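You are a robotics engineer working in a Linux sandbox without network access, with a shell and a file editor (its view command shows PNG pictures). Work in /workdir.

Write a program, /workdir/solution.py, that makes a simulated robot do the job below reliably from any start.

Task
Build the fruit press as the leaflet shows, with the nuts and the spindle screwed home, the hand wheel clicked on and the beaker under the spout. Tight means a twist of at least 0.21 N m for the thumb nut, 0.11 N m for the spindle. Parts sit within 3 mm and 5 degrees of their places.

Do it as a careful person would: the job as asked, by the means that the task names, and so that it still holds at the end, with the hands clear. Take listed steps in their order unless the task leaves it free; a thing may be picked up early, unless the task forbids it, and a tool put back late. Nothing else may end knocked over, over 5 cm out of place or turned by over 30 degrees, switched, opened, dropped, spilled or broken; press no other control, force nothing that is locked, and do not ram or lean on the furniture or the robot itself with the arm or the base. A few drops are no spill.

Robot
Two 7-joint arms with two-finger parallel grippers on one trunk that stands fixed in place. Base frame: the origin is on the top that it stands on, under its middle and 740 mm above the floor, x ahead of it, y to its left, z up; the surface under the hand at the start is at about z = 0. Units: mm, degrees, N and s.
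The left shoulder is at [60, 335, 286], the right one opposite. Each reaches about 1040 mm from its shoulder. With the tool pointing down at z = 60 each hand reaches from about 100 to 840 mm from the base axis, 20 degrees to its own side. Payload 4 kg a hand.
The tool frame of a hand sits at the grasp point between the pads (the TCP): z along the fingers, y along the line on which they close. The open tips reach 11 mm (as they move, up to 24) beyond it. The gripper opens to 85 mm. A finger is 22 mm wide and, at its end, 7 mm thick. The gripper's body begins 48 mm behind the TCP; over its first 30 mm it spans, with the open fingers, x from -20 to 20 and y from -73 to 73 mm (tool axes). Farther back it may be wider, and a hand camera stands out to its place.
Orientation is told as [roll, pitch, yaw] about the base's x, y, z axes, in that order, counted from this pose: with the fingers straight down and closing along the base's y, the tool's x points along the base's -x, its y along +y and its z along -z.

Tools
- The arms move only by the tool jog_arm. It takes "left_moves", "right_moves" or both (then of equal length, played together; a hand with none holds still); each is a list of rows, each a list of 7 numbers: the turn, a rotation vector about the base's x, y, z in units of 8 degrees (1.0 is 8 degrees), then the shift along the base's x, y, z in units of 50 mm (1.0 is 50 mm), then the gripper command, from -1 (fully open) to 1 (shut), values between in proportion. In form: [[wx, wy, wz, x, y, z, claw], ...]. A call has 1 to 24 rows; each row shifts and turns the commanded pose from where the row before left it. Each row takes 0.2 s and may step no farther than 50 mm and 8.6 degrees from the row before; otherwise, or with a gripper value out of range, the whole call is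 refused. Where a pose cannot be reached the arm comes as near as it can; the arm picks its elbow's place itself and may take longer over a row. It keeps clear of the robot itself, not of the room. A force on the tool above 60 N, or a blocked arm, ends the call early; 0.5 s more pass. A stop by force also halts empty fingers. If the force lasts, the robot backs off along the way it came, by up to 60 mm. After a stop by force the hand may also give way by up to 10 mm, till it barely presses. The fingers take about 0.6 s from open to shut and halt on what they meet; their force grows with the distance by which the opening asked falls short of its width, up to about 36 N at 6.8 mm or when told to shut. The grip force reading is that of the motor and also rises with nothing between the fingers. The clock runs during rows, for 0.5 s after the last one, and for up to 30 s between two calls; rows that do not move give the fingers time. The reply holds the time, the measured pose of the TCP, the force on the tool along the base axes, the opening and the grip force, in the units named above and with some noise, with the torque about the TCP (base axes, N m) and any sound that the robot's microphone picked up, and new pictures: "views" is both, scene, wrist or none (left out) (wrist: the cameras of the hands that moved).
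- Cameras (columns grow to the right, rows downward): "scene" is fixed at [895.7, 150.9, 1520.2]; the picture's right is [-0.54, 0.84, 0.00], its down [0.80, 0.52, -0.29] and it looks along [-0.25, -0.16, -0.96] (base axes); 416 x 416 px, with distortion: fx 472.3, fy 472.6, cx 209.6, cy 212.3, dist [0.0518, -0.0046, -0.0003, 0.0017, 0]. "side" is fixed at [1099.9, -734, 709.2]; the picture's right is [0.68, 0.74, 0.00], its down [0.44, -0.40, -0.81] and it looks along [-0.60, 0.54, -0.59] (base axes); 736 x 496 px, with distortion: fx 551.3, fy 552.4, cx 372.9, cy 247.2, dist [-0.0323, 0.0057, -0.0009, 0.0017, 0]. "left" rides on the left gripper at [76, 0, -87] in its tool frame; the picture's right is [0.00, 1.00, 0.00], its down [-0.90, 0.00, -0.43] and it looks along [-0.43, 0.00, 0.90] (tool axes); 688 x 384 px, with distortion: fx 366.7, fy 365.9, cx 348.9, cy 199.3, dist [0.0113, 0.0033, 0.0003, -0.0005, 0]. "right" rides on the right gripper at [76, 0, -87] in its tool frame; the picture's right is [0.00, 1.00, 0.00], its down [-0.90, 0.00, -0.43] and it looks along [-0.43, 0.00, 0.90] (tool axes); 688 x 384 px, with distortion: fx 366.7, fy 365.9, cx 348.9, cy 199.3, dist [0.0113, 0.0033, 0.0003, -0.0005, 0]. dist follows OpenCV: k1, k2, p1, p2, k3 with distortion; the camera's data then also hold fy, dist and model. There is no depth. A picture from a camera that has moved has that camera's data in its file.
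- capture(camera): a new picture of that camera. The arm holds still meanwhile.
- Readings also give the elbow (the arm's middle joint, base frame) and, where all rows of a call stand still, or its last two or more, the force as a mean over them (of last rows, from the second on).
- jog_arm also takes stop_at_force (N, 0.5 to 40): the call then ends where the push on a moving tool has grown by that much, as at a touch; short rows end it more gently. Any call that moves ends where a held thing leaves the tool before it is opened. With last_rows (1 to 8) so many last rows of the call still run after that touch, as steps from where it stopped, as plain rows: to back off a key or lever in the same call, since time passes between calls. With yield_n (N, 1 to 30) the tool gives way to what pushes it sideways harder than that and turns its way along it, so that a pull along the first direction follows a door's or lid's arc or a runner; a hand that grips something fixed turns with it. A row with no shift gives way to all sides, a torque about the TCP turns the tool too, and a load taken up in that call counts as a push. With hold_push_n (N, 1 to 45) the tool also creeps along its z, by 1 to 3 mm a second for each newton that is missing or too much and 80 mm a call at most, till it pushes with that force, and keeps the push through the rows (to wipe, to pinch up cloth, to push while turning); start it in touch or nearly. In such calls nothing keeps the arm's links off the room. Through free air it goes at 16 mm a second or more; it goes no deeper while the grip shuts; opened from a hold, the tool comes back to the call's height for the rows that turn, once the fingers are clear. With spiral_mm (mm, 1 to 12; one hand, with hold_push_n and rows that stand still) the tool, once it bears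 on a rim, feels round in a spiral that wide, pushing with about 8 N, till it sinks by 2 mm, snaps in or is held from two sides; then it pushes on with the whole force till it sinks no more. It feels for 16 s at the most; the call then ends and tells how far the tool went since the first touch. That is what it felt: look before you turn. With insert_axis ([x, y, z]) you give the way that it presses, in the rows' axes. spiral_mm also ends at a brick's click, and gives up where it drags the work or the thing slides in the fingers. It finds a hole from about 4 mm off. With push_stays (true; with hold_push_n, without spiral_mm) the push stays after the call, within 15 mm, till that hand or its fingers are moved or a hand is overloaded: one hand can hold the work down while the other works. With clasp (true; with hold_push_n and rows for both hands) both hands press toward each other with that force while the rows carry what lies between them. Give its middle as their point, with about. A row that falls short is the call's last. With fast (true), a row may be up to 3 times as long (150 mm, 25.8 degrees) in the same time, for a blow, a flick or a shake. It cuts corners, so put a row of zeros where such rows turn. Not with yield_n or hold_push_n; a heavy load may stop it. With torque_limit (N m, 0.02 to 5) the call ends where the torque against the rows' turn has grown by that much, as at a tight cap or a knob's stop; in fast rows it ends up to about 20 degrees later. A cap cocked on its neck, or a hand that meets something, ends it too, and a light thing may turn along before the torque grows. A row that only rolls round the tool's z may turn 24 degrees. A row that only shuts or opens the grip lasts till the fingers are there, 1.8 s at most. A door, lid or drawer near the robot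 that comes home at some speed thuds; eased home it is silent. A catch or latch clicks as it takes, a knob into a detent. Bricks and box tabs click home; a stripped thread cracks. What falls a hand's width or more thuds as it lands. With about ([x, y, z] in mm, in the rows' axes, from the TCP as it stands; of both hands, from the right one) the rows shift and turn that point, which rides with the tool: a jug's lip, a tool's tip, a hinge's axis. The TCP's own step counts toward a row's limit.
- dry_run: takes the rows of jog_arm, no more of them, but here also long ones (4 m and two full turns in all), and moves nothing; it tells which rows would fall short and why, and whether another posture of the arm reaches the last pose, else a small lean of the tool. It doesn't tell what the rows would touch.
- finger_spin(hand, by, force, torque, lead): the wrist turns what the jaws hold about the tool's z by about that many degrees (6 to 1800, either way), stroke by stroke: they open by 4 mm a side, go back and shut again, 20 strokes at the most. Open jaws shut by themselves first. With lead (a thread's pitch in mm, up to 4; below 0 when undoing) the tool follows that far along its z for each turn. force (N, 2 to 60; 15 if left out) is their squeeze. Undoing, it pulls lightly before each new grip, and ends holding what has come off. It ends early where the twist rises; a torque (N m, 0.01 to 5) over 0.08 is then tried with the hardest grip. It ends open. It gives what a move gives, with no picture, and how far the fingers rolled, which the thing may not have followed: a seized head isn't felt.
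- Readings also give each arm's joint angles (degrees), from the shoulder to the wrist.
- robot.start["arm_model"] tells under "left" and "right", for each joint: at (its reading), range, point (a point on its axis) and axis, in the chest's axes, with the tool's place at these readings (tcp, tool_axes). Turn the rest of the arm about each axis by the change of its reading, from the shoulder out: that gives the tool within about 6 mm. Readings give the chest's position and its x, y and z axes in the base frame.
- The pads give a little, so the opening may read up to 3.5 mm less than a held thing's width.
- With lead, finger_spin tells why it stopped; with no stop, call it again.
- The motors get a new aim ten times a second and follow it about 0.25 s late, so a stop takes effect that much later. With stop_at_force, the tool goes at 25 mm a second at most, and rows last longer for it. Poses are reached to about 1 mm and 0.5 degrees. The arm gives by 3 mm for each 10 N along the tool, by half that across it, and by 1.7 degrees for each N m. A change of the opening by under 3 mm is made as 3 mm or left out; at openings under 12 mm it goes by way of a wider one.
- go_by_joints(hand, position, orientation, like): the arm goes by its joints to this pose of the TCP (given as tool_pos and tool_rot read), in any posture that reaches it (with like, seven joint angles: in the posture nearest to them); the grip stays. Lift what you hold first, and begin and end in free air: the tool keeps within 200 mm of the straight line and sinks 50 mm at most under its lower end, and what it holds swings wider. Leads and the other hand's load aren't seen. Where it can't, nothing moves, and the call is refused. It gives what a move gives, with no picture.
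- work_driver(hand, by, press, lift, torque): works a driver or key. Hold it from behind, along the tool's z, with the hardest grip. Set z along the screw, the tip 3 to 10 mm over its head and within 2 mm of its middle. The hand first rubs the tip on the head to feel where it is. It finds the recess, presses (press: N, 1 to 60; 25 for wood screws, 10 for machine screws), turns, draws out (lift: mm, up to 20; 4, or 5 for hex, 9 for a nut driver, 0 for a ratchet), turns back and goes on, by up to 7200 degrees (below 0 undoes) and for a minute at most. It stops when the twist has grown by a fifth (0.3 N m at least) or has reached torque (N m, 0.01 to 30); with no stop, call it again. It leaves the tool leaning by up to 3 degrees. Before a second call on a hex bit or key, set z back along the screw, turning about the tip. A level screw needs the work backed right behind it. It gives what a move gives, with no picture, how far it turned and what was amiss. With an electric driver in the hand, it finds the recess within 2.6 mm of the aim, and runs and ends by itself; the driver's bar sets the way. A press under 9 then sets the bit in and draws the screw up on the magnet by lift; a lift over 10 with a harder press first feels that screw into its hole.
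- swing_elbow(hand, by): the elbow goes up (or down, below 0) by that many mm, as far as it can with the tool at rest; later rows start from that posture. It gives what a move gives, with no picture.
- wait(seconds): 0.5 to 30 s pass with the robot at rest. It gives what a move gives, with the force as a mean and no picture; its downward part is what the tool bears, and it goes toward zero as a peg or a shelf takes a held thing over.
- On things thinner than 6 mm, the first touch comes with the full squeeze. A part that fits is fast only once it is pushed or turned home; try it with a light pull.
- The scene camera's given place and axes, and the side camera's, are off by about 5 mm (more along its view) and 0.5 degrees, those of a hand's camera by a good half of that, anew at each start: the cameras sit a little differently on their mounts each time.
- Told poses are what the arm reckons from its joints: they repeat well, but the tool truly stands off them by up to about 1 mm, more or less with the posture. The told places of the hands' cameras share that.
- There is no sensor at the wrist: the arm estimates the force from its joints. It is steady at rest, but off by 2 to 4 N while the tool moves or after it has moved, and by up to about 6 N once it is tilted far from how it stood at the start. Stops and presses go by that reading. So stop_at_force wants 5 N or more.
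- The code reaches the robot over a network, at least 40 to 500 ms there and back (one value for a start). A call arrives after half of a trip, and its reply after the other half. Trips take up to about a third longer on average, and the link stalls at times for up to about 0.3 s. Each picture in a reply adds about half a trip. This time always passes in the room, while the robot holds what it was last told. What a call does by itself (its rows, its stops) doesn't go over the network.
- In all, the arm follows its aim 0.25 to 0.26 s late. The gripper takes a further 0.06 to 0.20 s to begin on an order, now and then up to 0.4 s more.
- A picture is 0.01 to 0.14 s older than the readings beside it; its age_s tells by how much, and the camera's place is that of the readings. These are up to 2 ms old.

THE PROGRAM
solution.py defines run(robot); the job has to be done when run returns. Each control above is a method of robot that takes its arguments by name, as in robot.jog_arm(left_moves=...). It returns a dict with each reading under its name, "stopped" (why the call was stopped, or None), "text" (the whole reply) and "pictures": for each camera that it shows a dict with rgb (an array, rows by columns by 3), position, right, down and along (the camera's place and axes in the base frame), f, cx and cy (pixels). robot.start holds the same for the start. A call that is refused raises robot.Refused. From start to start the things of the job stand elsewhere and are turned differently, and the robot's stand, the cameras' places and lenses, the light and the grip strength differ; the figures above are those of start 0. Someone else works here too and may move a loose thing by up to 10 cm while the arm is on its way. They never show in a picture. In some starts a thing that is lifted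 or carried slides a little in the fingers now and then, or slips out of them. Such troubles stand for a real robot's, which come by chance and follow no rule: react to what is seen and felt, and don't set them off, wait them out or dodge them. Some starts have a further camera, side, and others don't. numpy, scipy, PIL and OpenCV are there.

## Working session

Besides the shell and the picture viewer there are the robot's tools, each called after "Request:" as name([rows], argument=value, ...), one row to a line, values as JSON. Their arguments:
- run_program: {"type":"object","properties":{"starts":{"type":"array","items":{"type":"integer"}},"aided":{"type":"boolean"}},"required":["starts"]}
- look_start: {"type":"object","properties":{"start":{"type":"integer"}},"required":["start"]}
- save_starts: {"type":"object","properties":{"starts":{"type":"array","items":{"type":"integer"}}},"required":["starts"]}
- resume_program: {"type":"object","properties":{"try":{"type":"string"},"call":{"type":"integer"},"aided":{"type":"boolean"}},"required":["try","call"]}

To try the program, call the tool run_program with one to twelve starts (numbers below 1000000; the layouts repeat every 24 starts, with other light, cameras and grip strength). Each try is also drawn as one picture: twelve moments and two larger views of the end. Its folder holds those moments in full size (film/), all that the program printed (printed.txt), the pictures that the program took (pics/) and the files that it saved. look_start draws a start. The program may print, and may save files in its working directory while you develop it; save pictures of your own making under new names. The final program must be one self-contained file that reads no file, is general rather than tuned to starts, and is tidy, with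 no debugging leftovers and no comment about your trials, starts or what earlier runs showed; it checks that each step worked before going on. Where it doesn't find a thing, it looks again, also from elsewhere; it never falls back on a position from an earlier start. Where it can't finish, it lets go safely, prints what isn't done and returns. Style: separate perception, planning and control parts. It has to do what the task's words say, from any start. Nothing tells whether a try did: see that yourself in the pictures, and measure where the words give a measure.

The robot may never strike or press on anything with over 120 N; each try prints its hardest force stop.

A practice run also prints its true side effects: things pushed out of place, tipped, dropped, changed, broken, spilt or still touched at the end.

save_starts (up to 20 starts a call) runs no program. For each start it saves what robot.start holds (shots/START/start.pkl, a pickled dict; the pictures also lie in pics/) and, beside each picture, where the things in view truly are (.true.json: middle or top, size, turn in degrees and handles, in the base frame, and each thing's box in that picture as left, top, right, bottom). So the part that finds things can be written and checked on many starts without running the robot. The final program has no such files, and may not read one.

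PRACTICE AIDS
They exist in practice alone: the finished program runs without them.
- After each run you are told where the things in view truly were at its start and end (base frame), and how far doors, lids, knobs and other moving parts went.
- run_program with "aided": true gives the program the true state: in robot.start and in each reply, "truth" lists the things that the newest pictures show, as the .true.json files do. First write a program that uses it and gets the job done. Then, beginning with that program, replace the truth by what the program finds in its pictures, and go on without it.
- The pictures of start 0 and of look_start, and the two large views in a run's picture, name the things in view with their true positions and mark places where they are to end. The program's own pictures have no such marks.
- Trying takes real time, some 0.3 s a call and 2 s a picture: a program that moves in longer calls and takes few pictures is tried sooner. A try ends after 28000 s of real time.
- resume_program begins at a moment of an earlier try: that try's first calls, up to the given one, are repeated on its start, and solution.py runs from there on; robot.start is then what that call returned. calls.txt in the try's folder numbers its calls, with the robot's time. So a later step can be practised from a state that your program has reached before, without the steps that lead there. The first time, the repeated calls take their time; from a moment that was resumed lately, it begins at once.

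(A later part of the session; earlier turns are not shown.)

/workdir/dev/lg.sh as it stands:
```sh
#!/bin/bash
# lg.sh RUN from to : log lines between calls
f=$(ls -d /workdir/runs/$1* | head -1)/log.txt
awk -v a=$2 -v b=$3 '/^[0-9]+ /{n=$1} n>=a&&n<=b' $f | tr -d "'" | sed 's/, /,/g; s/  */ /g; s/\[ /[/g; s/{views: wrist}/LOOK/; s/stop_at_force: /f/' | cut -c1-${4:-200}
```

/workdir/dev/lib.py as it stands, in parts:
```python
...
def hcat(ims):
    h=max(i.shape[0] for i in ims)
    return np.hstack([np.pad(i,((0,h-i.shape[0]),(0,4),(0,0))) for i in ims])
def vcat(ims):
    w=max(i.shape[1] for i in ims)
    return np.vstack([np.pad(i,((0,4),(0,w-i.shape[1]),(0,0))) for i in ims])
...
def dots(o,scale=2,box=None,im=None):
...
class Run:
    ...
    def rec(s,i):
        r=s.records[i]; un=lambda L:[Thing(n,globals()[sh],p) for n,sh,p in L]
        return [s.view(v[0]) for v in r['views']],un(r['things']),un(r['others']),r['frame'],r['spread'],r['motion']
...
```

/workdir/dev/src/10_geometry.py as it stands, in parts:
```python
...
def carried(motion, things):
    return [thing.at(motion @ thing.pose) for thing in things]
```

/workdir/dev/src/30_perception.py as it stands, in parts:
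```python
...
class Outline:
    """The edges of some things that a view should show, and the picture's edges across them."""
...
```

```bash
cd /workdir/dev; ./lg.sh 020_start106 212 260 220 | cut -c1-220
```

```text
212 t602 l jog1 LOOK p[729.3,587.7,177.3] r[1.8,8.8,-95.0] F[-0.1,-0.1,-0.6] w66.4 J -13 63 25 27 -16 86 -61
 fit#136 v212 beamx1 sup 0.51 ext 236 d[1.8 -0.3 0. ] [0. 0. 0.2] -> [726.4 519.7 0. ] -4.5 mid[726.4 519.7 10. ]
 fit#137 v212 beamx1 sup 0.57 ext 256 d[1.7 -2.1 0. ] [0. 0. 0.1] -> [729. 552.8 0. ] -4.6 mid[729. 552.8 10. ]
 fit#138 v212 beamx1 sup 0.76 ext 288 d[1.6 -1.9 0. ] [0. 0. 0.1] -> [731.9 587.9 0. ] -4.6 mid[731.9 587.9 10. ]
 fit#139 v212 beamx1 sup 0.65 ext 235 d[1.5 -0. 0. ] [0. 0. 0.1] -> [734.8 624.7 0. ] -4.6 mid[734.8 624.7 10. ]
 fit#140 v212 beamx1 sup 0.62 ext 213 d[1.4 0.2 0. ] [0. 0. 0.1] -> [737.6 659.7 -0. ] -4.6 mid[737.6 659.7 10. ]
213 t604 l jog5 p[731.5,586.0,55.0] r[-0.1,8.1,-94.8] F[0.6,-0.4,0.6] w46.4 J -12 70 24 34 -16 75 -62
214 t606 l jog1 LOOK p[731.2,586.0,55.0] r[-0.1,8.0,-94.7] F[-0.4,-0.4,0.6] w46.4 J -12 70 24 34 -16 75 -62
 fit#141 v214 beamx1 sup 0.44 ext 200 d[-9.3 0.5 0. ] [0. 0. -0.3] -> [717. 519.4 0. ] -4.9 mid[717. 519.4 10. ]
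 fit#142 v214 beamx1 sup 0.49 ext 259 d[-9.2 1.5 0. ] [0. 0. -0.7] -> [720. 555.3 0. ] -5.3 mid[720. 555.3 10. ]
 fit#143 v214 beamx1 sup 0.60 ext 223 d[-8.8 0. 0. ] [0. 0. -0.7] -> [723.1 588.6 0. ] -5.3 mid[723.1 588.6 10. ]
 fit#144 v214 beamx1 sup 0.56 ext 238 d[-8.4 -0.1 0. ] [0. 0. -0.7] -> [726.3 623.4 0. ] -5.3 mid[726.3 623.4 10. ]
 fit#145 v214 beamx1 sup 0.56 ext 240 d[-8. 0.4 0. ] [0. 0. -0.7] -> [729.6 658.7 0. ] -5.3 mid[729.6 658.7 10. ]
215 t607 l jog1 p[722.2,586.3,55.1] r[-0.1,8.0,-95.3] F[-0.1,-0.9,-0.5] w46.4 J -11 68 24 38 -16 72 -60
216 t609 l jog6 {f9} p[723.5,586.0,28.4] r[-0.2,8.0,-95.2] F[0.4,-1.2,0.8] w46.4 J -11 70 24 39 -16 70 -60
217 t611 l jog1 p[723.6,586.1,28.8] r[-0.1,8.0,-95.2] F[0.4,-1.2,0.9] w31.9 J -11 70 24 39 -16 70 -60
## grip beam 31.9
218 t613 l jog6 {f20} p[722.8,586.1,58.9] r[-0.2,8.0,-95.2] F[-0.1,0.3,-3.4] w31.9 J -11 68 24 38 -16 73 -60
219 t620 l jog24 p[635.6,452.6,285.7] r[5.2,10.8,-96.8] F[-0.2,0.9,-4.4] w31.9 J 8 35 31 66 -10 74 -65
220 t624 l jog15 p[504.7,252.7,308.3] r[-0.1,8.0,-100.6] F[0.6,0.2,-3.7] w31.9 J 35 21 29 82 -2 78 -87
221 t625 l jog1 LOOK p[504.8,253.1,308.6] r[0.0,8.0,-100.6] F[0.6,0.1,-3.7] w31.9 J 35 21 29 83 -2 78 -87
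 fit#146 v221 beamx1 sup 0.59 ext 128 d[-2.5 -0. -0.5] [0. -0.2 -0.1] -> [504.8 253. 279.9] -10.6 mid[504.7 253. 289.9]
 fit#147 v221 basex12 sup 0.72 ext 393 d[0.2 0. 0. ] [0. 0. -0.] -> [505.6 254.9 0. ] -10.7 mid[534.9 249.3 123.5]
222 t630 l jog6 p[505.5,254.4,279.6] r[0.0,8.0,-100.6] F[-0.7,-0.1,-1.9] w31.9 J 34 22 28 86 -2 73 -87
223 t632 l jog6 {f9} p[506.1,255.3,252.9] r[0.0,9.4,-100.5] F[-2.6,0.5,5.5] w31.9 J 35 24 28 90 -2 69 -88
224 t634 l jog6 {f7} p[505.8,253.6,240.9] r[0.1,8.3,-101.1] F[-0.6,-1.1,4.1] w31.9 J 34 24 28 91 -3 67 -86
## touched -2.8
225 t636 l jog1 p[505.9,253.4,240.7] r[0.2,8.5,-101.1] F[0.1,-0.2,0.2] w46.4 J 34 24 28 91 -3 66 -87
226 t638 l jog5 p[505.0,254.1,273.6] r[0.0,7.2,-101.1] F[-0.2,0.0,1.0] w46.4 J 33 22 28 87 -3 72 -86
227 t639 l jog5 p[505.1,253.5,392.6] r[-0.1,7.6,-100.6] F[-1.0,-0.6,0.2] w46.4 J 33 20 28 68 -2 93 -86
228 t640 l jog1 LOOK p[505.0,253.4,392.3] r[-0.2,7.6,-100.7] F[-1.2,-0.5,0.6] w46.4 J 33 20 28 68 -2 93 -86
 fit#148 v228 beamx1 sup 0.10 ext 234 d[2.1 -2. -0.7] [-0.1 -0. -0.8] -> [507.2 252.5 214.3] -11.6 mid[507.2 252.5 224.3]
## seated beam False [0. 0. 0.] [0. 0. 0.]
 LOSE beam [505.6 254.9 225. ]
## Trying again,as the beam is not where it should be.
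==== step 11 beam SEARCH beam False at call 228 cpu 143
229 t647 l jog24 p[449.7,198.0,389.9] r[-0.2,-1.6,83.2] F[0.0,-0.5,0.0] w46.4 J 16 14 -5 76 3 91 76
230 t649 l jog6 p[438.0,185.8,389.7] r[-0.3,-0.4,44.6] F[-0.4,-0.2,-0.4] w46.4 J 12 13 -12 77 3 90 112
231 t650 l jog1 LOOK p[438.0,185.6,389.4] r[-0.2,-0.4,44.6] F[-0.7,0.1,-0.4] w85.1 J 12 13 -12 77 3 90 112
232 t654 l jog11 p[538.8,163.9,389.1] r[0.2,0.2,109.8] F[0.0,0.2,-0.3] w85.1 J 21 28 3 55 -2 97 52
233 t655 l jog1 LOOK p[538.5,163.9,389.5] r[0.1,0.2,109.7] F[-0.1,0.1,-0.2] w85.1 J 21 27 3 55 -2 97 52
234 t660 l jog18 p[567.5,328.8,388.8] r[0.0,-0.3,-130.3] F[-0.4,0.1,0.0] w85.1 J 15 29 31 56 -15 99 -40
235 t661 l jog1 LOOK p[567.4,328.6,389.1] r[0.0,-0.2,-130.4] F[-0.3,0.2,0.1] w85.1 J 15 29 31 56 -15 99 -40
236 t664 l jog11 p[464.4,342.0,389.8] r[0.2,0.1,-64.9] F[-0.2,-0.3,-0.1] w85.1 J 31 14 44 78 -10 91 -103
237 t665 l jog1 LOOK p[464.6,342.0,389.9] r[0.1,0.1,-65.0] F[-0.1,-0.3,0.0] w85.1 J 31 14 44 78 -10 91 -103
 fit#149 v231 leafletx1 sup 0.82 ext 544 d[-1.2 -1.6 0. ] [0. 0. 0.1] -> [315.4 62. -0. ] 4.7 mid[219.2 54.1 131.5]
 hunt#0
## hunt beam -30 [193. 197. 89.] 44
 fit#150 v235 basex12 sup 0.49 ext 975 d[-0.5 -0.3 0. ] [0. 0. 0.1] -> [505. 254.6 0. ] -10.6 mid[534.4 249.1 123.5]
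 fit#151 v235 rackx1 sup 0.84 ext 253 d[0.3 -0.7 0. ] [0. 0. -0.] -> [702.6 -16.1 0. ] 9.1 mid[702.6 -16.1 9.5]
 fit#152 v231 blockx2 sup 0.81 ext 23 d[-2.8 0.1 0. ] [0. 0. 0.9] -> [462.1 644.8 0. ] 66.6 mid[462.1 644.8 23.6]
 fit#153 v235 beakerx1 sup 0.65 ext 78 d[2.4 -6.5 0. ] [0. 0. 0.] -> [708.1 246.4 0. ] 0.0 mid[708.1 246.4 23.6]
 fit#154 v231 wheelx1 sup 0.82 ext 36 d[-2.5 -2.3 0. ] [0. 0. 0.2] -> [642.3 543.4 0. ] 59.4 mid[642.3 543.4 14.5]
 fit#155 v237 nutx1 sup 0.82 ext 46 d[1.3 -3.3 0. ] [0. 0. 0.] -> [648.8 458.1 0. ] 0.0 mid[648.8 458.1 12. ]
 fit#156 v237 nutx1 sup 0.71 ext 45 d[2.8 -3.5 0. ] [0. 0. 0.] -> [722.5 427.2 0. ] 0.0 mid[722.5 427.2 12. ]
==== step 11 beam SEARCH beam True at call 237 cpu 172
238 t699 l jog20 p[570.8,16.7,442.1] r[7.6,13.8,170.5] F[0.1,-0.5,0.4] w85.1 J 37 31 16 42 -12 92 -16
239 t700 l jog1 LOOK p[570.6,16.9,442.5] r[7.7,13.8,170.6] F[0.1,-0.5,0.5] w85.1 J 37 31 16 42 -12 92 -16
240 t704 l jog12 p[652.9,451.0,441.7] r[-7.7,14.0,168.1] F[-0.3,0.6,-0.6] w85.1 J -2 32 21 41 -11 92 28
241 t705 l jog1 LOOK p[653.0,451.1,442.7] r[-7.8,14.0,168.1] F[-0.8,0.5,-0.6] w85.1 J -2 32 21 41 -11 92 28
 fit#157 v239 leafletx1 sup 0.99 ext 117 d[0.4 1.8 0. ] [0. 0. -0.] -> [315.7 63.7 -0. ] 4.6 mid[219.5 56. 131.5]
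 fit#158 v239 rackx1 sup 0.72 ext 328 d[0. 0.8 0. ] [0. 0. -0.] -> [702.5 -15.4 0. ] 9.1 mid[702.5 -15.4 9.5]
 fit#159 v241 blockx2 sup 0.71 ext 116 d[0.8 0.3 0. ] [0. 0. -0.5] -> [462.1 645.7 0. ] 66.1 mid[462.1 645.7 23.6]
 fit#160 v241 beakerx1 sup 0.67 ext 75 d[-0.5 -0.1 0. ] [0. 0. 0.] -> [707.5 246.3 0. ] 0.0 mid[707.5 246.3 23.6]
 fit#161 v241 wheelx1 sup 0.76 ext 60 d[0.5 0.8 -0. ] [0. 0. 0.] -> [641.9 544.2 -0. ] 59.4 mid[641.9 544.2 14.5]
 fit#162 v241 nutx1 sup 0.80 ext 35 d[-0.6 0.2 0. ] [0. 0. 0.] -> [648.2 458.4 0. ] 0.0 mid[648.2 458.4 12. ]
 fit#163 v241 nutx1 sup 0.76 ext 32 d[-1. 0.1 0. ] [0. 0. 0.] -> [721.5 427.3 0. ] 0.0 mid[721.5 427.3 12. ]
 fit#164 v239 beamx1 sup 0.47 ext 135 d[1.4 -0. 0. ] [0. 0. 0.3] -> [552.5 400.4 0. ] 65.6 mid[552.5 400.4 10. ]
 fit#165 v239 beamx1 sup 0.48 ext 109 d[1.4 2.1 0. ] [0. 0. 0.2] -> [523.1 413.8 0. ] 65.5 mid[523.1 413.8 10. ]
 fit#166 v239 beamx1 sup 0.35 ext 142 d[-0.6 1. 0. ] [0. 0. 0.2] -> [583.2 386.5 0. ] 65.5 mid[583.2 386.5 10. ]
 fit#167 v241 beamx1 sup 0.00 ext 162 d[-1.5 -0.2 0. ] [0. 0. 0.1] -> [777.9 716.4 0. ] 0.1 mid[777.9 716.4 10. ]
 fit#168 v241 beamx1 sup 0.22 ext 190 d[-3.7 -1.1 0. ] [0. 0. 0.4] -> [815.6 442.7 0. ] 180.0 mid[815.6 442.7 10. ]
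 fit#169 v241 beamx1 sup 0.25 ext 176 d[-3.6 0. 0. ] [0. 0. 0.4] -> [815.5 286.6 0. ] 180.0 mid[815.5 286.6 10. ]
## find beam 0.48 [553. 400.]
242 t718 l jog7 p[620.5,231.3,449.8] r[-0.5,25.7,169.1] F[-0.4,-0.5,-1.0] w85.1 J 20 17 16 66 -7 72 5
243 t719 l jog1 LOOK p[620.5,231.5,450.0] r[-0.4,25.7,169.1] F[-0.2,0.1,-0.7] w85.1 J 20 17 16 66 -7 72 5
 fit#170 v239 leafletx1 sup 0.99 ext 117 d[0. 0. 0.] [0. 0. -0.] -> [315.7 63.7 -0. ] 4.6 mid[219.5 56. 131.5]
 fit#171 v243 basex12 sup 0.48 ext 805 d[-0. 0.3 0. ] [0. 0. 0.] -> [505. 254.9 0. ] -10.6 mid[534.4 249.4 123.5]
 fit#172 v239 rackx1 sup 0.72 ext 328 d[-0. 0. 0.] [0. 0. -0.] -> [702.5 -15.4 0. ] 9.1 mid[702.5 -15.4 9.5]
 fit#173 v241 blockx2 sup 0.72 ext 116 d[0. -0. 0.] [0. 0. -0.] -> [462.1 645.7 0. ] 66.1 mid[462.1 645.7 23.6]
 fit#174 v243 beakerx1 sup 0.68 ext 60 d[-0.4 0.4 0. ] [0. 0. 0.] -> [707.1 246.7 0. ] 0.0 mid[707.1 246.7 23.6]
 fit#175 v241 wheelx1 sup 0.76 ext 60 d[0. 0. 0.] [0. 0. 0.] -> [641.9 544.2 0. ] 59.4 mid[641.9 544.2 14.5]
 fit#176 v241 nutx1 sup 0.80 ext 35 d[-0. 0. 0.] [0. 0. 0.] -> [648.2 458.4 0. ] 0.0 mid[648.2 458.4 12. ]
 fit#177 v241 nutx1 sup 0.76 ext 32 d[-0. 0. 0.] [0. 0. 0.] -> [721.4 427.3 0. ] 0.0 mid[721.4 427.3 12. ]
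 fit#178 v239 beamx1 sup 0.47 ext 133 d[1.2 0.3 0. ] [0. 0. 0.3] -> [552.1 400.6 0. ] 65.6 mid[552.1 400.6 10. ]
 fit#179 v239 beamx1 sup 0.48 ext 109 d[1.2 2.1 0. ] [0. 0. 0.2] -> [523. 413.8 0. ] 65.5 mid[523. 413.8 10. ]
 fit#180 v239 beamx1 sup 0.35 ext 142 d[-0.9 0.9 0. ] [0. 0. 0.2] -> [583.2 386.5 0. ] 65.5 mid[583.2 386.5 10. ]
 fit#181 v241 beamx1 sup 0.00 ext 162 d[-1.5 -0.1 0. ] [0. 0. -0.] -> [777.9 716.7 0. ] -0.0 mid[777.9 716.7 10. ]
 fit#182 v241 beamx1 sup 0.22 ext 190 d[-3.7 -0.8 0. ] [0. 0. 0.4] -> [815.6 442.7 0. ] 180.0 mid[815.6 442.7 10. ]
 fit#183 v241 beamx1 sup 0.25 ext 176 d[-3.6 0.3 0. ] [0. 0. 0.4] -> [815.5 286.6 0. ] 180.0 mid[815.5 286.6 10. ]
 fit#184 v243 beamx1 sup 0.51 ext 103 d[2. -0.9 0. ] [0. 0. 0.2] -> [542.9 363.8 0. ] 87.3 mid[542.9 363.8 10. ]
 fit#185 v243 beamx1 sup 0.27 ext 135 d[2. 2.3 0. ] [0. 0. 0.1] -> [642.2 359. -0. ] 87.1 mid[642.2 359. 10. ]
 fit#186 v243 beamx1 sup 0.31 ext 116 d[1.4 0. 0. ] [0. 0. 0.1] -> [607. 360.8 0. ] 87.1 mid[607. 360.8 10. ]
## find beam 0.48 [552. 401.]
244 t738 l jog16 p[445.4,735.6,434.4] r[11.5,10.9,-99.6] F[-0.4,-0.8,-1.3] w85.1 J -26 26 43 56 -26 90 -18
245 t739 l jog1 LOOK p[445.5,735.1,434.8] r[11.5,11.0,-99.6] F[-0.2,-0.7,-0.9] w85.1 J -26 26 43 56 -26 89 -18
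 fit#187 v239 leafletx1 sup 0.99 ext 117 d[0. -0. 0.] [0. 0. 0.] -> [315.7 63.7 -0. ] 4.6 mid[219.5 56. 131.5]
 fit#188 v243 basex12 sup 0.49 ext 805 d[0.1 0. 0. ] [0. 0. 0.] -> [505.1 254.9 0. ] -10.6 mid[534.5 249.4 123.5]
 fit#189 v239 rackx1 sup 0.72 ext 328 d[0. 0. 0.] [0. 0. -0.] -> [702.5 -15.4 0. ] 9.1 mid[702.5 -15.4 9.5]
 fit#190 v245 blockx2 sup 0.78 ext 125 d[-0.3 0. 0. ] [0. 0. -0.] -> [462. 645.4 0. ] 66.1 mid[462. 645.4 23.6]
 fit#191 v243 beakerx1 sup 0.68 ext 60 d[-0.1 -0.2 0. ] [0. 0. 0.] -> [707.1 246.4 0. ] 0.0 mid[707.1 246.4 23.6]
 fit#192 v241 wheelx1 sup 0.76 ext 60 d[-0. -0. 0.] [0. 0. 0.] -> [641.9 544.2 0. ] 59.5 mid[641.9 544.2 14.5]
 fit#193 v241 nutx1 sup 0.80 ext 35 d[-0. -0. 0.] [0. 0. 0.] -> [648.2 458.4 0. ] 0.0 mid[648.2 458.4 12. ]
 fit#194 v241 nutx1 sup 0.76 ext 32 d[0. 0. 0.] [0. 0. 0.] -> [721.4 427.3 0. ] 0.0 mid[721.4 427.3 12. ]
 fit#195 v239 beamx1 sup 0.47 ext 133 d[1.1 0.3 0. ] [0. 0. 0.3] -> [552.2 400.6 0. ] 65.6 mid[552.2 400.6 10. ]
 fit#196 v239 beamx1 sup 0.48 ext 109 d[1.1 2.1 0. ] [0. 0. 0.2] -> [523. 413.8 0. ] 65.5 mid[523. 413.8 10. ]
 fit#197 v239 beamx1 sup 0.35 ext 142 d[0.1 -1. 0. ] [0. 0. 0.2] -> [582.9 386.6 0. ] 65.5 mid[582.9 386.6 10. ]
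 fit#198 v241 beamx1 sup 0.00 ext 162 d[-1.6 -0.1 0. ] [0. 0. 0.] -> [777.9 716.8 0. ] 0.0 mid[777.9 716.8 10. ]
 fit#199 v241 beamx1 sup 0.22 ext 190 d[-3.6 -0.8 0. ] [0. 0. 0.4] -> [815.6 442.7 0. ] 180.0 mid[815.6 442.7 10. ]
 fit#200 v241 beamx1 sup 0.25 ext 176 d[-3.5 0.3 0. ] [0. 0. 0.4] -> [815.5 286.6 0. ] 180.0 mid[815.5 286.6 10. ]
 fit#201 v243 beamx1 sup 0.51 ext 103 d[2. -0.8 0. ] [0. 0. 0.2] -> [542.8 363.8 0. ] 87.3 mid[542.8 363.8 10. ]
 fit#202 v243 beamx1 sup 0.27 ext 135 d[1.9 2.3 0. ] [0. 0. 0.1] -> [642.3 359. 0. ] 87.1 mid[642.3 359. 10. ]
 fit#203 v243 beamx1 sup 0.30 ext 116 d[1.3 0. 0. ] [0. 0. 0.1] -> [607. 360.7 0. ] 87.2 mid[607. 360.7 10. ]
 fit#204 v245 beamx1 sup 0.02 ext 161 d[1.8 -0.4 0. ] [0. 0. 2.] -> [771.2 729. 0. ] 2.0 mid[771.2 729. 10. ]
 fit#205 v245 beamx1 sup 0.34 ext 79 d[-0.6 0.6 0. ] [0. 0. -6.4] -> [629.8 328.7 0. ] 151.4 mid[629.8 328.7 10. ]
 fit#206 v245 beamx1 sup 0.48 ext 60 d[5.3 8.6 0. ] [0. 0. -10.4] -> [596.9 265.2 0. ] 152.9 mid[596.9 265.2 10. ]
## find beam 0.48 [552. 401.]
246 t768 l jog24 p[295.5,-68.4,435.0] r[-7.7,12.0,99.6] F[-0.3,-0.5,-0.7] w85.1 J 48 11 -17 73 8 83 15
247 t770 l jog4 p[276.7,-172.2,435.0] r[-11.4,11.3,78.6] F[-0.6,1.2,-0.7] w85.1 J 56 23 -22 58 14 86 26
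248 t771 l jog1 LOOK p[277.4,-172.2,435.2] r[-11.4,11.3,78.6] F[-0.4,0.7,-0.5] w85.1 J 56 23 -22 58 14 86 26
 fit#207 v239 leafletx1 sup 0.88 ext 383 d[-0.1 -0. 0. ] [0. 0. 0.] -> [315.5 63.7 -0. ] 4.6 mid[219.4 55.9 131.5]
 fit#208 v243 basex12 sup 0.48 ext 806 d[-0.1 -0. 0. ] [0. 0. -0.] -> [505. 254.9 0. ] -10.6 mid[534.4 249.4 123.5]
 fit#209 v239 rackx1 sup 0.72 ext 328 d[-0. -0. 0.] [0. 0. -0.] -> [702.5 -15.4 0. ] 9.1 mid[702.5 -15.4 9.5]
 fit#210 v245 blockx2 sup 0.78 ext 125 d[-0. 0. 0.] [0. 0. -0.] -> [462. 645.4 0. ] 66.1 mid[462. 645.4 23.6]
 fit#211 v243 beakerx1 sup 0.68 ext 60 d[0.1 0.2 0. ] [0. 0. 0.] -> [707.1 246.7 0. ] 0.0 mid[707.1 246.7 23.6]
 fit#212 v241 wheelx1 sup 0.76 ext 60 d[0. 0. -0.] [0. 0. -0.] -> [641.9 544.2 -0. ] 59.4 mid[641.9 544.2 14.5]
 fit#213 v241 nutx1 sup 0.80 ext 35 d[0. 0. 0.] [0. 0. 0.] -> [648.2 458.4 0. ] 0.0 mid[648.2 458.4 12. ]
 fit#214 v241 nutx1 sup 0.76 ext 32 d[-0. -0. 0.] [0. 0. 0.] -> [721.4 427.3 0. ] 0.0 mid[721.4 427.3 12. ]
 fit#215 v239 beamx1 sup 0.47 ext 133 d[1.2 -0.7 0. ] [0. 0. 0.3] -> [553.1 400.2 -0. ] 65.6 mid[553.1 400.2 10. ]
 fit#216 v239 beamx1 sup 0.48 ext 109 d[1.1 2.1 0. ] [0. 0. 0.2] -> [523. 413.8 0. ] 65.5 mid[523. 413.8 10. ]
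 fit#217 v239 beamx1 sup 0.35 ext 142 d[0.1 -1.1 0. ] [0. 0. 0.2] -> [582.9 386.6 -0. ] 65.5 mid[582.9 386.6 10. ]
 fit#218 v241 beamx1 sup 0.00 ext 162 d[-1.6 -0.1 0. ] [0. 0. 0.2] -> [777.8 716.8 0. ] 0.2 mid[777.8 716.8 10. ]
 fit#219 v241 beamx1 sup 0.22 ext 190 d[-3.7 -0.8 0. ] [0. 0. 0.4] -> [815.6 442.7 0. ] 180.0 mid[815.6 442.7 10. ]
 fit#220 v241 beamx1 sup 0.25 ext 176 d[-3.6 0.3 0. ] [0. 0. 0.4] -> [815.5 286.6 0. ] 180.0 mid[815.5 286.6 10. ]
 fit#221 v243 beamx1 sup 0.51 ext 103 d[2. -0.8 0. ] [0. 0. 0.2] -> [542.9 363.8 0. ] 87.3 mid[542.9 363.8 10. ]
 fit#222 v243 beamx1 sup 0.27 ext 135 d[1.9 2.3 0. ] [0. 0. 0.1] -> [642.2 359. 0. ] 87.1 mid[642.2 359. 10. ]
 fit#223 v243 beamx1 sup 0.31 ext 116 d[1.3 0. 0. ] [0. 0. 0.1] -> [607. 360.8 0. ] 87.1 mid[607. 360.8 10. ]
 fit#224 v245 beamx1 sup 0.01 ext 161 d[0.9 -1.2 0. ] [0. 0. 1.4] -> [770.3 728.3 0. ] 1.4 mid[770.3 728.3 10. ]
 fit#225 v245 beamx1 sup 0.34 ext 79 d[-0.6 0.4 0. ] [0. 0. -6.3] -> [629.8 328.8 0. ] 151.5 mid[629.8 328.8 10. ]
 fit#226 v245 beamx1 sup 0.48 ext 60 d[5.2 8.6 0. ] [0. 0. -10.4] -> [597. 265.2 0. ] 152.9 mid[597. 265.2 10. ]
 fit#227 v248 beamx1 sup 0.12 ext 152 d[-3.4 2.2 0. ] [0. 0. 0.4] -> [762.8 -275.3 0. ] 180.0 mid[762.8 -275.3 10. ]
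 fit#228 v248 beamx1 sup 0.17 ext 151 d[-0.1 0.1 0. ] [0. 0. 0.4] -> [794.5 -288.2 0. ] 180.0 mid[794.5 -288.2 10. ]
 fit#229 v248 beamx1 sup 0.17 ext 148 d[-2.6 -0.8 0. ] [0. 0. 0.4] -> [794.5 -257.3 0. ] 180.0 mid[794.5 -257.3 10. ]
## find beam 0.48 [553. 400.]
249 t796 l jog16 p[550.5,247.1,419.5] r[0.0,-0.1,169.4] F[-0.4,-0.7,-0.6] w85.1 J 12 27 4 51 -2 103 2
250 t797 l jog1 LOOK p[549.5,246.7,419.3] r[0.0,0.0,169.3] F[-0.4,-0.4,-0.3] w85.1 J 12 27 4 51 -2 102 2
 fit#230 v239 leafletx1 sup 0.88 ext 551 d[0.1 -0.2 0. ] [0. 0. -0.] -> [315.6 63.5 -0. ] 4.6 mid[219.5 55.7 131.5]
 fit#231 v250 basex12 sup 0.50 ext 908 d[0.6 -0.2 0. ] [0. 0. -0.1] -> [505.5 254.7 0. ] -10.7 mid[534.9 249.1 123.5]
 fit#232 v239 rackx1 sup 0.72 ext 328 d[0. 0. 0.] [0. 0. -0.] -> [702.5 -15.4 0. ] 9.1 mid[702.5 -15.4 9.5]
 fit#233 v245 blockx2 sup 0.78 ext 125 d[-0. -0. 0.] [0. 0. 0.] -> [462. 645.4 0. ] 66.1 mid[462. 645.4 23.6]
 fit#234 v243 beakerx1 sup 0.68 ext 60 d[-0.1 -0.2 0. ] [0. 0. 0.] -> [707.1 246.4 0. ] 0.0 mid[707.1 246.4 23.6]
 fit#235 v241 wheelx1 sup 0.76 ext 60 d[-0. 0. 0.] [0. 0. 0.] -> [641.9 544.2 0. ] 59.5 mid[641.9 544.2 14.5]
 fit#236 v241 nutx1 sup 0.80 ext 35 d[-0. 0. 0.] [0. 0. 0.] -> [648.2 458.4 0. ] 0.0 mid[648.2 458.4 12. ]
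 fit#237 v241 nutx1 sup 0.76 ext 32 d[-0. 0. 0.] [0. 0. 0.] -> [721.4 427.3 0. ] 0.0 mid[721.4 427.3 12. ]
 fit#238 v239 beamx1 sup 0.48 ext 134 d[0. -0.9 0. ] [0. 0. 0.2] -> [550.8 401.2 0. ] 65.5 mid[550.8 401.2 10. ]
 fit#239 v239 beamx1 sup 0.48 ext 108 d[-0. -0. 0.] [0. 0. 0.2] -> [522.4 414.1 -0. ] 65.5 mid[522.4 414.1 10. ]
 fit#240 v239 beamx1 sup 0.35 ext 142 d[0.2 -0.6 0. ] [0. 0. 0.2] -> [583. 386.5 0. ] 65.5 mid[583. 386.5 10. ]
 fit#241 v241 beamx1 sup 0.00 ext 162 d[-2. -0.2 0. ] [0. 0. 0.1] -> [777.9 716.4 0. ] 0.1 mid[777.9 716.4 10. ]
 fit#242 v241 beamx1 sup 0.22 ext 190 d[-3.2 -1.1 0. ] [0. 0. 0.4] -> [815.6 442.7 0. ] 180.0 mid[815.6 442.7 10. ]
 fit#243 v241 beamx1 sup 0.25 ext 176 d[5.6 -0. 0. ] [0. 0. -0.] -> [815.5 286.6 0. ] -0.0 mid[815.5 286.6 10. ]
 fit#244 v243 beamx1 sup 0.51 ext 104 d[2.3 -0.3 0. ] [0. 0. 0.2] -> [542.9 363.8 0. ] 87.3 mid[542.9 363.8 10. ]
 fit#245 v243 beamx1 sup 0.27 ext 134 d[2.2 2.7 0. ] [0. 0. 0.1] -> [642.4 359. 0. ] 87.1 mid[642.4 359. 10. ]
 fit#246 v243 beamx1 sup 0.30 ext 116 d[1.6 0. 0. ] [0. 0. 0.1] -> [607.5 360.7 0. ] 87.2 mid[607.5 360.7 10. ]
 fit#247 v245 beamx1 sup 0.02 ext 161 d[1.4 -0.8 0. ] [0. 0. 2.] -> [771.3 728.3 -0. ] 2.0 mid[771.3 728.3 10. ]
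 fit#248 v245 beamx1 sup 0.49 ext 59 d[5.7 8.4 0. ] [0. 0. -10.3] -> [597. 265.2 0. ] 152.9 mid[597. 265.2 10. ]
 fit#249 v245 beamx1 sup 0.28 ext 106 d[-15.3 -0.6 0. ] [0. 0. 1.8] -> [539. 361.3 0. ] 86.1 mid[539. 361.3 10. ]
 fit#250 v248 beamx1 sup 0.12 ext 152 d[-2.9 -0. 0. ] [0. 0. 0.4] -> [762.9 -275.9 -0. ] 180.0 mid[762.9 -275.9 10. ]
 fit#251 v248 beamx1 sup 0.17 ext 151 d[0.4 -0.2 -0. ] [0. 0. 0.4] -> [794.5 -288.2 0. ] 180.0 mid[794.5 -288.2 10. ]
 fit#252 v248 beamx1 sup 0.17 ext 149 d[-2.1 0.9 0. ] [0. 0. 0.4] -> [794.5 -259.3 0. ] 180.0 mid[794.5 -259.3 10. ]
 fit#253 v250 beamx1 sup 0.49 ext 121 d[1.9 -0.9 0. ] [0. 0. -1.] -> [538.4 366. 0. ] 86.1 mid[538.4 366. 10. ]
 fit#254 v250 beamx1 sup 0.45 ext 96 d[3.2 -0. 0. ] [0. 0. 1.6] -> [627.7 359.8 0. ] 85.9 mid[627.7 359.8 10. ]
 fit#255 v250 beamx1 sup 0.45 ext 104 d[1.3 1. 0. ] [0. 0. -1.] -> [581.5 363. 0. ] 86.1 mid[581.5 363. 10. ]
## find beam 0.47 [551. 401.]
251 t826 l jog18 p[438.3,187.8,390.7] r[-0.3,-0.1,44.7] F[-1.5,-1.2,0.0] w85.1 J 4 13 -21 77 5 90 110
252 t827 l jog1 LOOK p[438.4,187.7,390.6] r[-0.3,0.0,44.8] F[-1.5,-1.3,0.1] w85.1 J 5 13 -21 77 5 90 110
253 t831 l jog11 p[538.1,163.4,390.8] r[0.1,-0.1,109.6] F[-0.5,-0.3,0.6] w85.1 J 15 28 -8 54 4 98 49
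254 t832 l jog1 LOOK p[537.8,163.9,390.3] r[0.1,-0.1,110.1] F[-0.2,-0.2,0.7] w85.1 J 15 28 -8 55 4 98 48
255 t837 l jog18 p[566.1,329.2,390.2] r[0.3,0.2,-130.0] F[-0.5,-0.8,-0.4] w85.1 J 10 28 20 56 -9 98 -44
256 t838 l jog1 LOOK p[566.1,328.8,390.2] r[0.3,0.2,-130.2] F[-0.4,-1.0,-0.3] w85.1 J 10 28 20 56 -9 98 -44
257 t841 l jog11 p[465.0,342.6,390.6] r[0.0,-0.1,-65.1] F[-0.9,-1.1,1.4] w85.1 J 22 13 32 78 -7 91 -106
258 t842 l jog1 LOOK p[465.1,342.6,390.3] r[-0.1,-0.1,-65.2] F[-0.9,-1.0,1.0] w85.1 J 22 13 32 78 -7 91 -106
 fit#256 v252 leafletx1 sup 0.80 ext 542 d[-0.3 -1.5 0. ] [0. 0. 0.] -> [315.4 62. 0. ] 4.6 mid[219.2 54.2 131.5]
 hunt#1
## hunt beam -31 [166. 191. 68.] 56
 fit#257 v254 basex12 sup 0.51 ext 982 d[-0.4 0.3 0. ] [0. 0. -0.] -> [505.2 255. 0. ] -10.7 mid[534.6 249.5 123.5]
 fit#258 v256 rackx1 sup 0.82 ext 248 d[0.3 -0.4 0. ] [0. 0. 0.] -> [702.8 -15.8 0. ] 9.1 mid[702.8 -15.8 9.5]
 fit#259 v252 blockx2 sup 0.79 ext 21 d[0.5 -0.8 0. ] [0. 0. -0.7] -> [462.9 645.5 0. ] 65.4 mid[462.9 645.5 23.6]
 fit#260 v256 beakerx1 sup 0.67 ext 77 d[1.2 0. 0. ] [0. 0. 0.] -> [708.3 246.4 0. ] 0.0 mid[708.3 246.4 23.6]
 fit#261 v252 wheelx1 sup 0.82 ext 39 d[-0.5 -0.9 -0. ] [0. 0. 0.3] -> [642.4 543.3 -0. ] 59.8 mid[642.4 543.3 14.5]
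 fit#262 v258 nutx1 sup 0.82 ext 47 d[0.8 -0.1 0. ] [0. 0. 0.] -> [648.9 458.3 0. ] 0.0 mid[648.9 458.3 12. ]
 fit#263 v258 nutx1 sup 0.71 ext 46 d[1.2 0.2 0. ] [0. 0. 0.] -> [722.6 427.5 0. ] 0.0 mid[722.6 427.5 12. ]
259 t878 l jog24 p[575.8,250.8,323.6] r[-4.5,3.2,117.9] F[-0.4,-0.1,-0.4] w85.1 J 7 25 -3 71 2 78 52
260 t881 l jog12 p[628.3,206.5,292.0] r[-5.1,-6.0,33.6] F[0.1,-0.1,1.7] w85.1 J 2 34 -20 64 13 76 126
```

View /workdir/runs/020_start106/film.png

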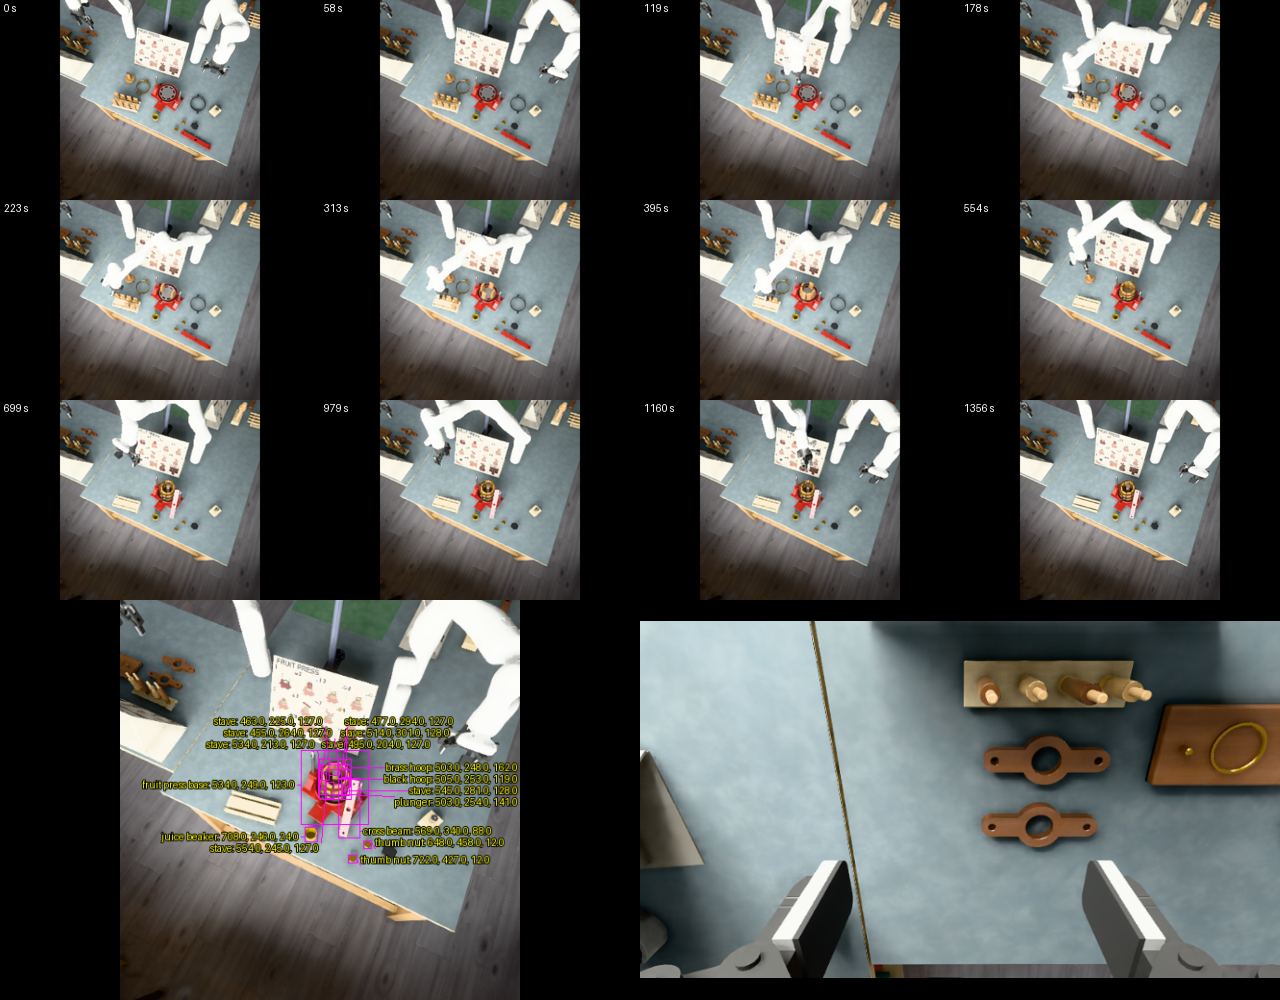

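```bash
cd /workdir/dev; cat t62.py; export OMP_NUM_THREADS=1; python3 t62.py 1 020_start106#138 020_start106#143 020_start106#146 020_start106#147 020_start106#148
```

```text
from lib import *
ims=[]
for a in sys.argv[2:]:
    r,i=a.split('#'); R=Run(r)
    V,T,O,fr,sp,mo=R.rec(int(i)); o=Outline(V[0],carried(mo,T),O,4); ims.append(dots(o,float(sys.argv[1]) if '.' in sys.argv[1] else int(sys.argv[1]),'auto'))
n=(len(ims)+1)//2
cv2.imwrite('/tmp/a.png',vcat([hcat(ims[:n]),hcat(ims[n:])]) if len(ims)>3 else hcat(ims))
```

```bash
cd /workdir/dev; cat > t70.py <<'E'
from lib import *
ims=[]
for a in sys.argv[1:]:
    r,i=a.split('#'); R=Run(r)
    V,T,O,fr,sp,mo=R.rec(int(i)); o=Outline(V[0],carried(mo,T),O,4); ims.append(dots(o,1))
cv2.imwrite('/tmp/a.png',vcat([hcat(ims[i:i+2]) for i in range(0,len(ims),2)]))
E
export OMP_NUM_THREADS=1; python3 t70.py 020_start106#138 020_start106#143 020_start106#146 020_start106#147 020_start106#148 020_start106#150; sed -n 120,200p lib.py
```

```text
            G[cam]=np.exp(-np.median(c.casts,0)).astype(np.float32) if c.casts and not os.environ.get('NOWB') else 1
        return G[cam]
    def rec(s,i):
        r=s.records[i]; un=lambda L:[Thing(n,globals()[sh],p) for n,sh,p in L]
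        return [s.view(v[0]) for v in r['views']],un(r['things']),un(r['others']),r['frame'],r['spread'],r['motion']
    def find(s,name): return [i for i,r in enumerate(s.records) if r['things'][0][0]==name and r['views'][0][3] is not None and r['views'][0][0]>13]
def crop(v,thing,scale=3,pad=14,overlay=None):
    px=v.project(moved(thing.pose,thing.shape.corners)); h,w=v.rgb.shape[:2]
    x0,y0=np.clip(px.min(0)-pad,0,[w-8,h-8]).astype(int); x1,y1=np.clip(px.max(0)+pad,8,[w,h]).astype(int)
    return wire(v,overlay,scale,(x0,y0,x1,y1)) if overlay else cv2.resize(v.rgb[y0:y1,x0:x1,::-1],None,fx=scale,fy=scale,interpolation=cv2.INTER_CUBIC).clip(0,255).astype(np.uint8)
def recal(R):
    ids=[i for i in R.find('base') if len(R.records[i]['things'])==1 and R.records[i]['spread'][0]==6]
    V=[R.rec(i)[0][0] for i in ids]; _,T,O,*_=R.rec(ids[0]); b=T[0]; b.pose[2,3]=0
    R.mount,b.pose=calibrate(V,b,O); R.base=b; return R
def table_views(Rs,name,shape,period=0,maxn=14,first=(5,5,0,0,0,6),until=None):
    """all views that show a thing still on the table"""
    out=[]
    for R in Rs:
        seen=set(); tr=[t for t in truth_things(truth(R.shots)) if t.name==name]
        for i,r in enumerate(R.records):
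            n=r['views'][0][0]
            if n in seen or n<14 or r['views'][0][3] is None: continue
            seen.add(n); V,T,O,fr,sp,mo=R.rec(i); v=V[0]
            for t in T+O:
                if t.name==name and abs(t.pose[2,3])<4:
                    P=t.pose.copy(); P[2,3]=0; P=shift(*P[:3,3])@turn(z=heading(P))
                    if tr: P=min(tr,key=lambda q:norm(q.pose[:3,3]-P[:3,3])).pose
                    th=Thing(name,shape,P)
                    if v.shows(moved(P,shape.corners)).mean()>.6:
                        oth=[o for o in T+O if o is not t]
                        f=fit([v],[th],oth,centre_frame(th),first if period else first[:3]+(0,0,0))
                        if f.support>.4: out.append((norm(v.pose[:3,3]-P[:3,3]),f.extent,v,f.motion@P,oth))
    out.sort(key=lambda o:-o[1]); return [o[2:] for o in out[:maxn]]
def show(views,shape,fn,n=5,scale=3,name='x'):
    ims=[]
    for v,P,O in views[:n]:
        t=Thing(name,shape,P); o=Outline(v,[t],O,4); ims.append(dots(o,scale,'auto'))
    cv2.imwrite('/workdir/tmp/'+fn,hcat(ims))
def drops(name):
    R=Run(name); D=pickle.load(open(R.dir+'/drops.pkl','rb')); TR=pickle.load(open(R.dir+'/dump.pkl','rb'))['truth']
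    for d in D:
        for v in d['views']: R.views[v[0]]=v
        d['V']=[R.view(v[0]) for v in d['views']]
        for v in d['V']: v.doubt=0
        d['K']=[Thing(n,globals()[sh],p) for n,sh,p in d['known']]
        d['truth']=[t for v in d['views'] for t in TR.get(v[0],[])]
    return R,D
def state(run,call):
    R=Run(run); s=R.states[call]; S=Scene(); T=S.things
    for t,(n,p,h,l,lost,sought,b) in zip(T,s['things']):
        t.pose,t.host,t.lift,t.lost,t.sought,t.built=p,None if h is None else T[h],l,lost,sought,None if b is None else STEPS[b]
    S.fixtures=[Thing('leaflet',LEAFLET,p) for p in s['fixtures']]; S.ground=list(s['ground'].astype(float))
    S.colours.update({k:[c.astype(np.float32) for c in v] for k,v in s['colours'].items()})
    limbs=[Limb([60,335*k,286]) for k in (1,-1)]
    for l,a in zip(limbs,s['arms']): l.shunned=list(a[5])
    return R,S,limbs
def lastviews(R,call,n=2,overlay=None,scale=1):
    ns=sorted(k for k in R.views if k<=call)[-n:]
    return [wire(R.view(k),overlay,scale) if overlay else R.view(k).rgb[...,::-1].astype(np.uint8) for k in ns]
def huntviews(R,i,overlay=False):
    h=pickle.load(open(R.dir+'/dump.pkl','rb'))['hunts'][i]
    for v in h['views']: R.views[v[0]]=v
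    V=[R.view(v[0]) for v in h['views']]
    part=Thing(h['part'][0],globals()[h['part'][1]],h['result'][1])
    return h,V,part
def pplan(p):
    return p and f"{p.part.name}@{p.part.middle.round()} {'L' if p.limb.shoulder[1]>0 else 'R'} cost {p.cost:.1f} w{p.grasp.width} -> {p.host and p.host.name} {p.target()[:3,3].round()} tilt {angle_between(p.target()[:3,2],UP):.0f}"
def topmap(S,extra=(),size=900,spots=()):
    im=np.full((size,size,3),255,np.uint8); k=size/1300
    P=lambda p:(int((650-p[1])*k),int((1000-p[0])*k))
    g=np.array(S.ground); h=g[ConvexHull(g).vertices]; cv2.polylines(im,[np.array([P(p) for p in h])],True,(200,200,200),1)
    for t in list(S.known())+list(extra):
        for s in t.shape.solids:
            c=moved(t.pose,s.rings.reshape(-1,3)); hull=cv2.convexHull(np.array([P(p) for p in c]))
            cv2.polylines(im,[hull],True,(0,0,255) if t in extra else (0,140,0) if t.fallen else (0,0,0),1)
    for y in (335,-335): cv2.circle(im,P((60,y)),6,(255,0,0),-1)
    for p in spots: cv2.circle(im,P(p),4,(255,0,255),-1)
    return im[:int(1050*k)]
```

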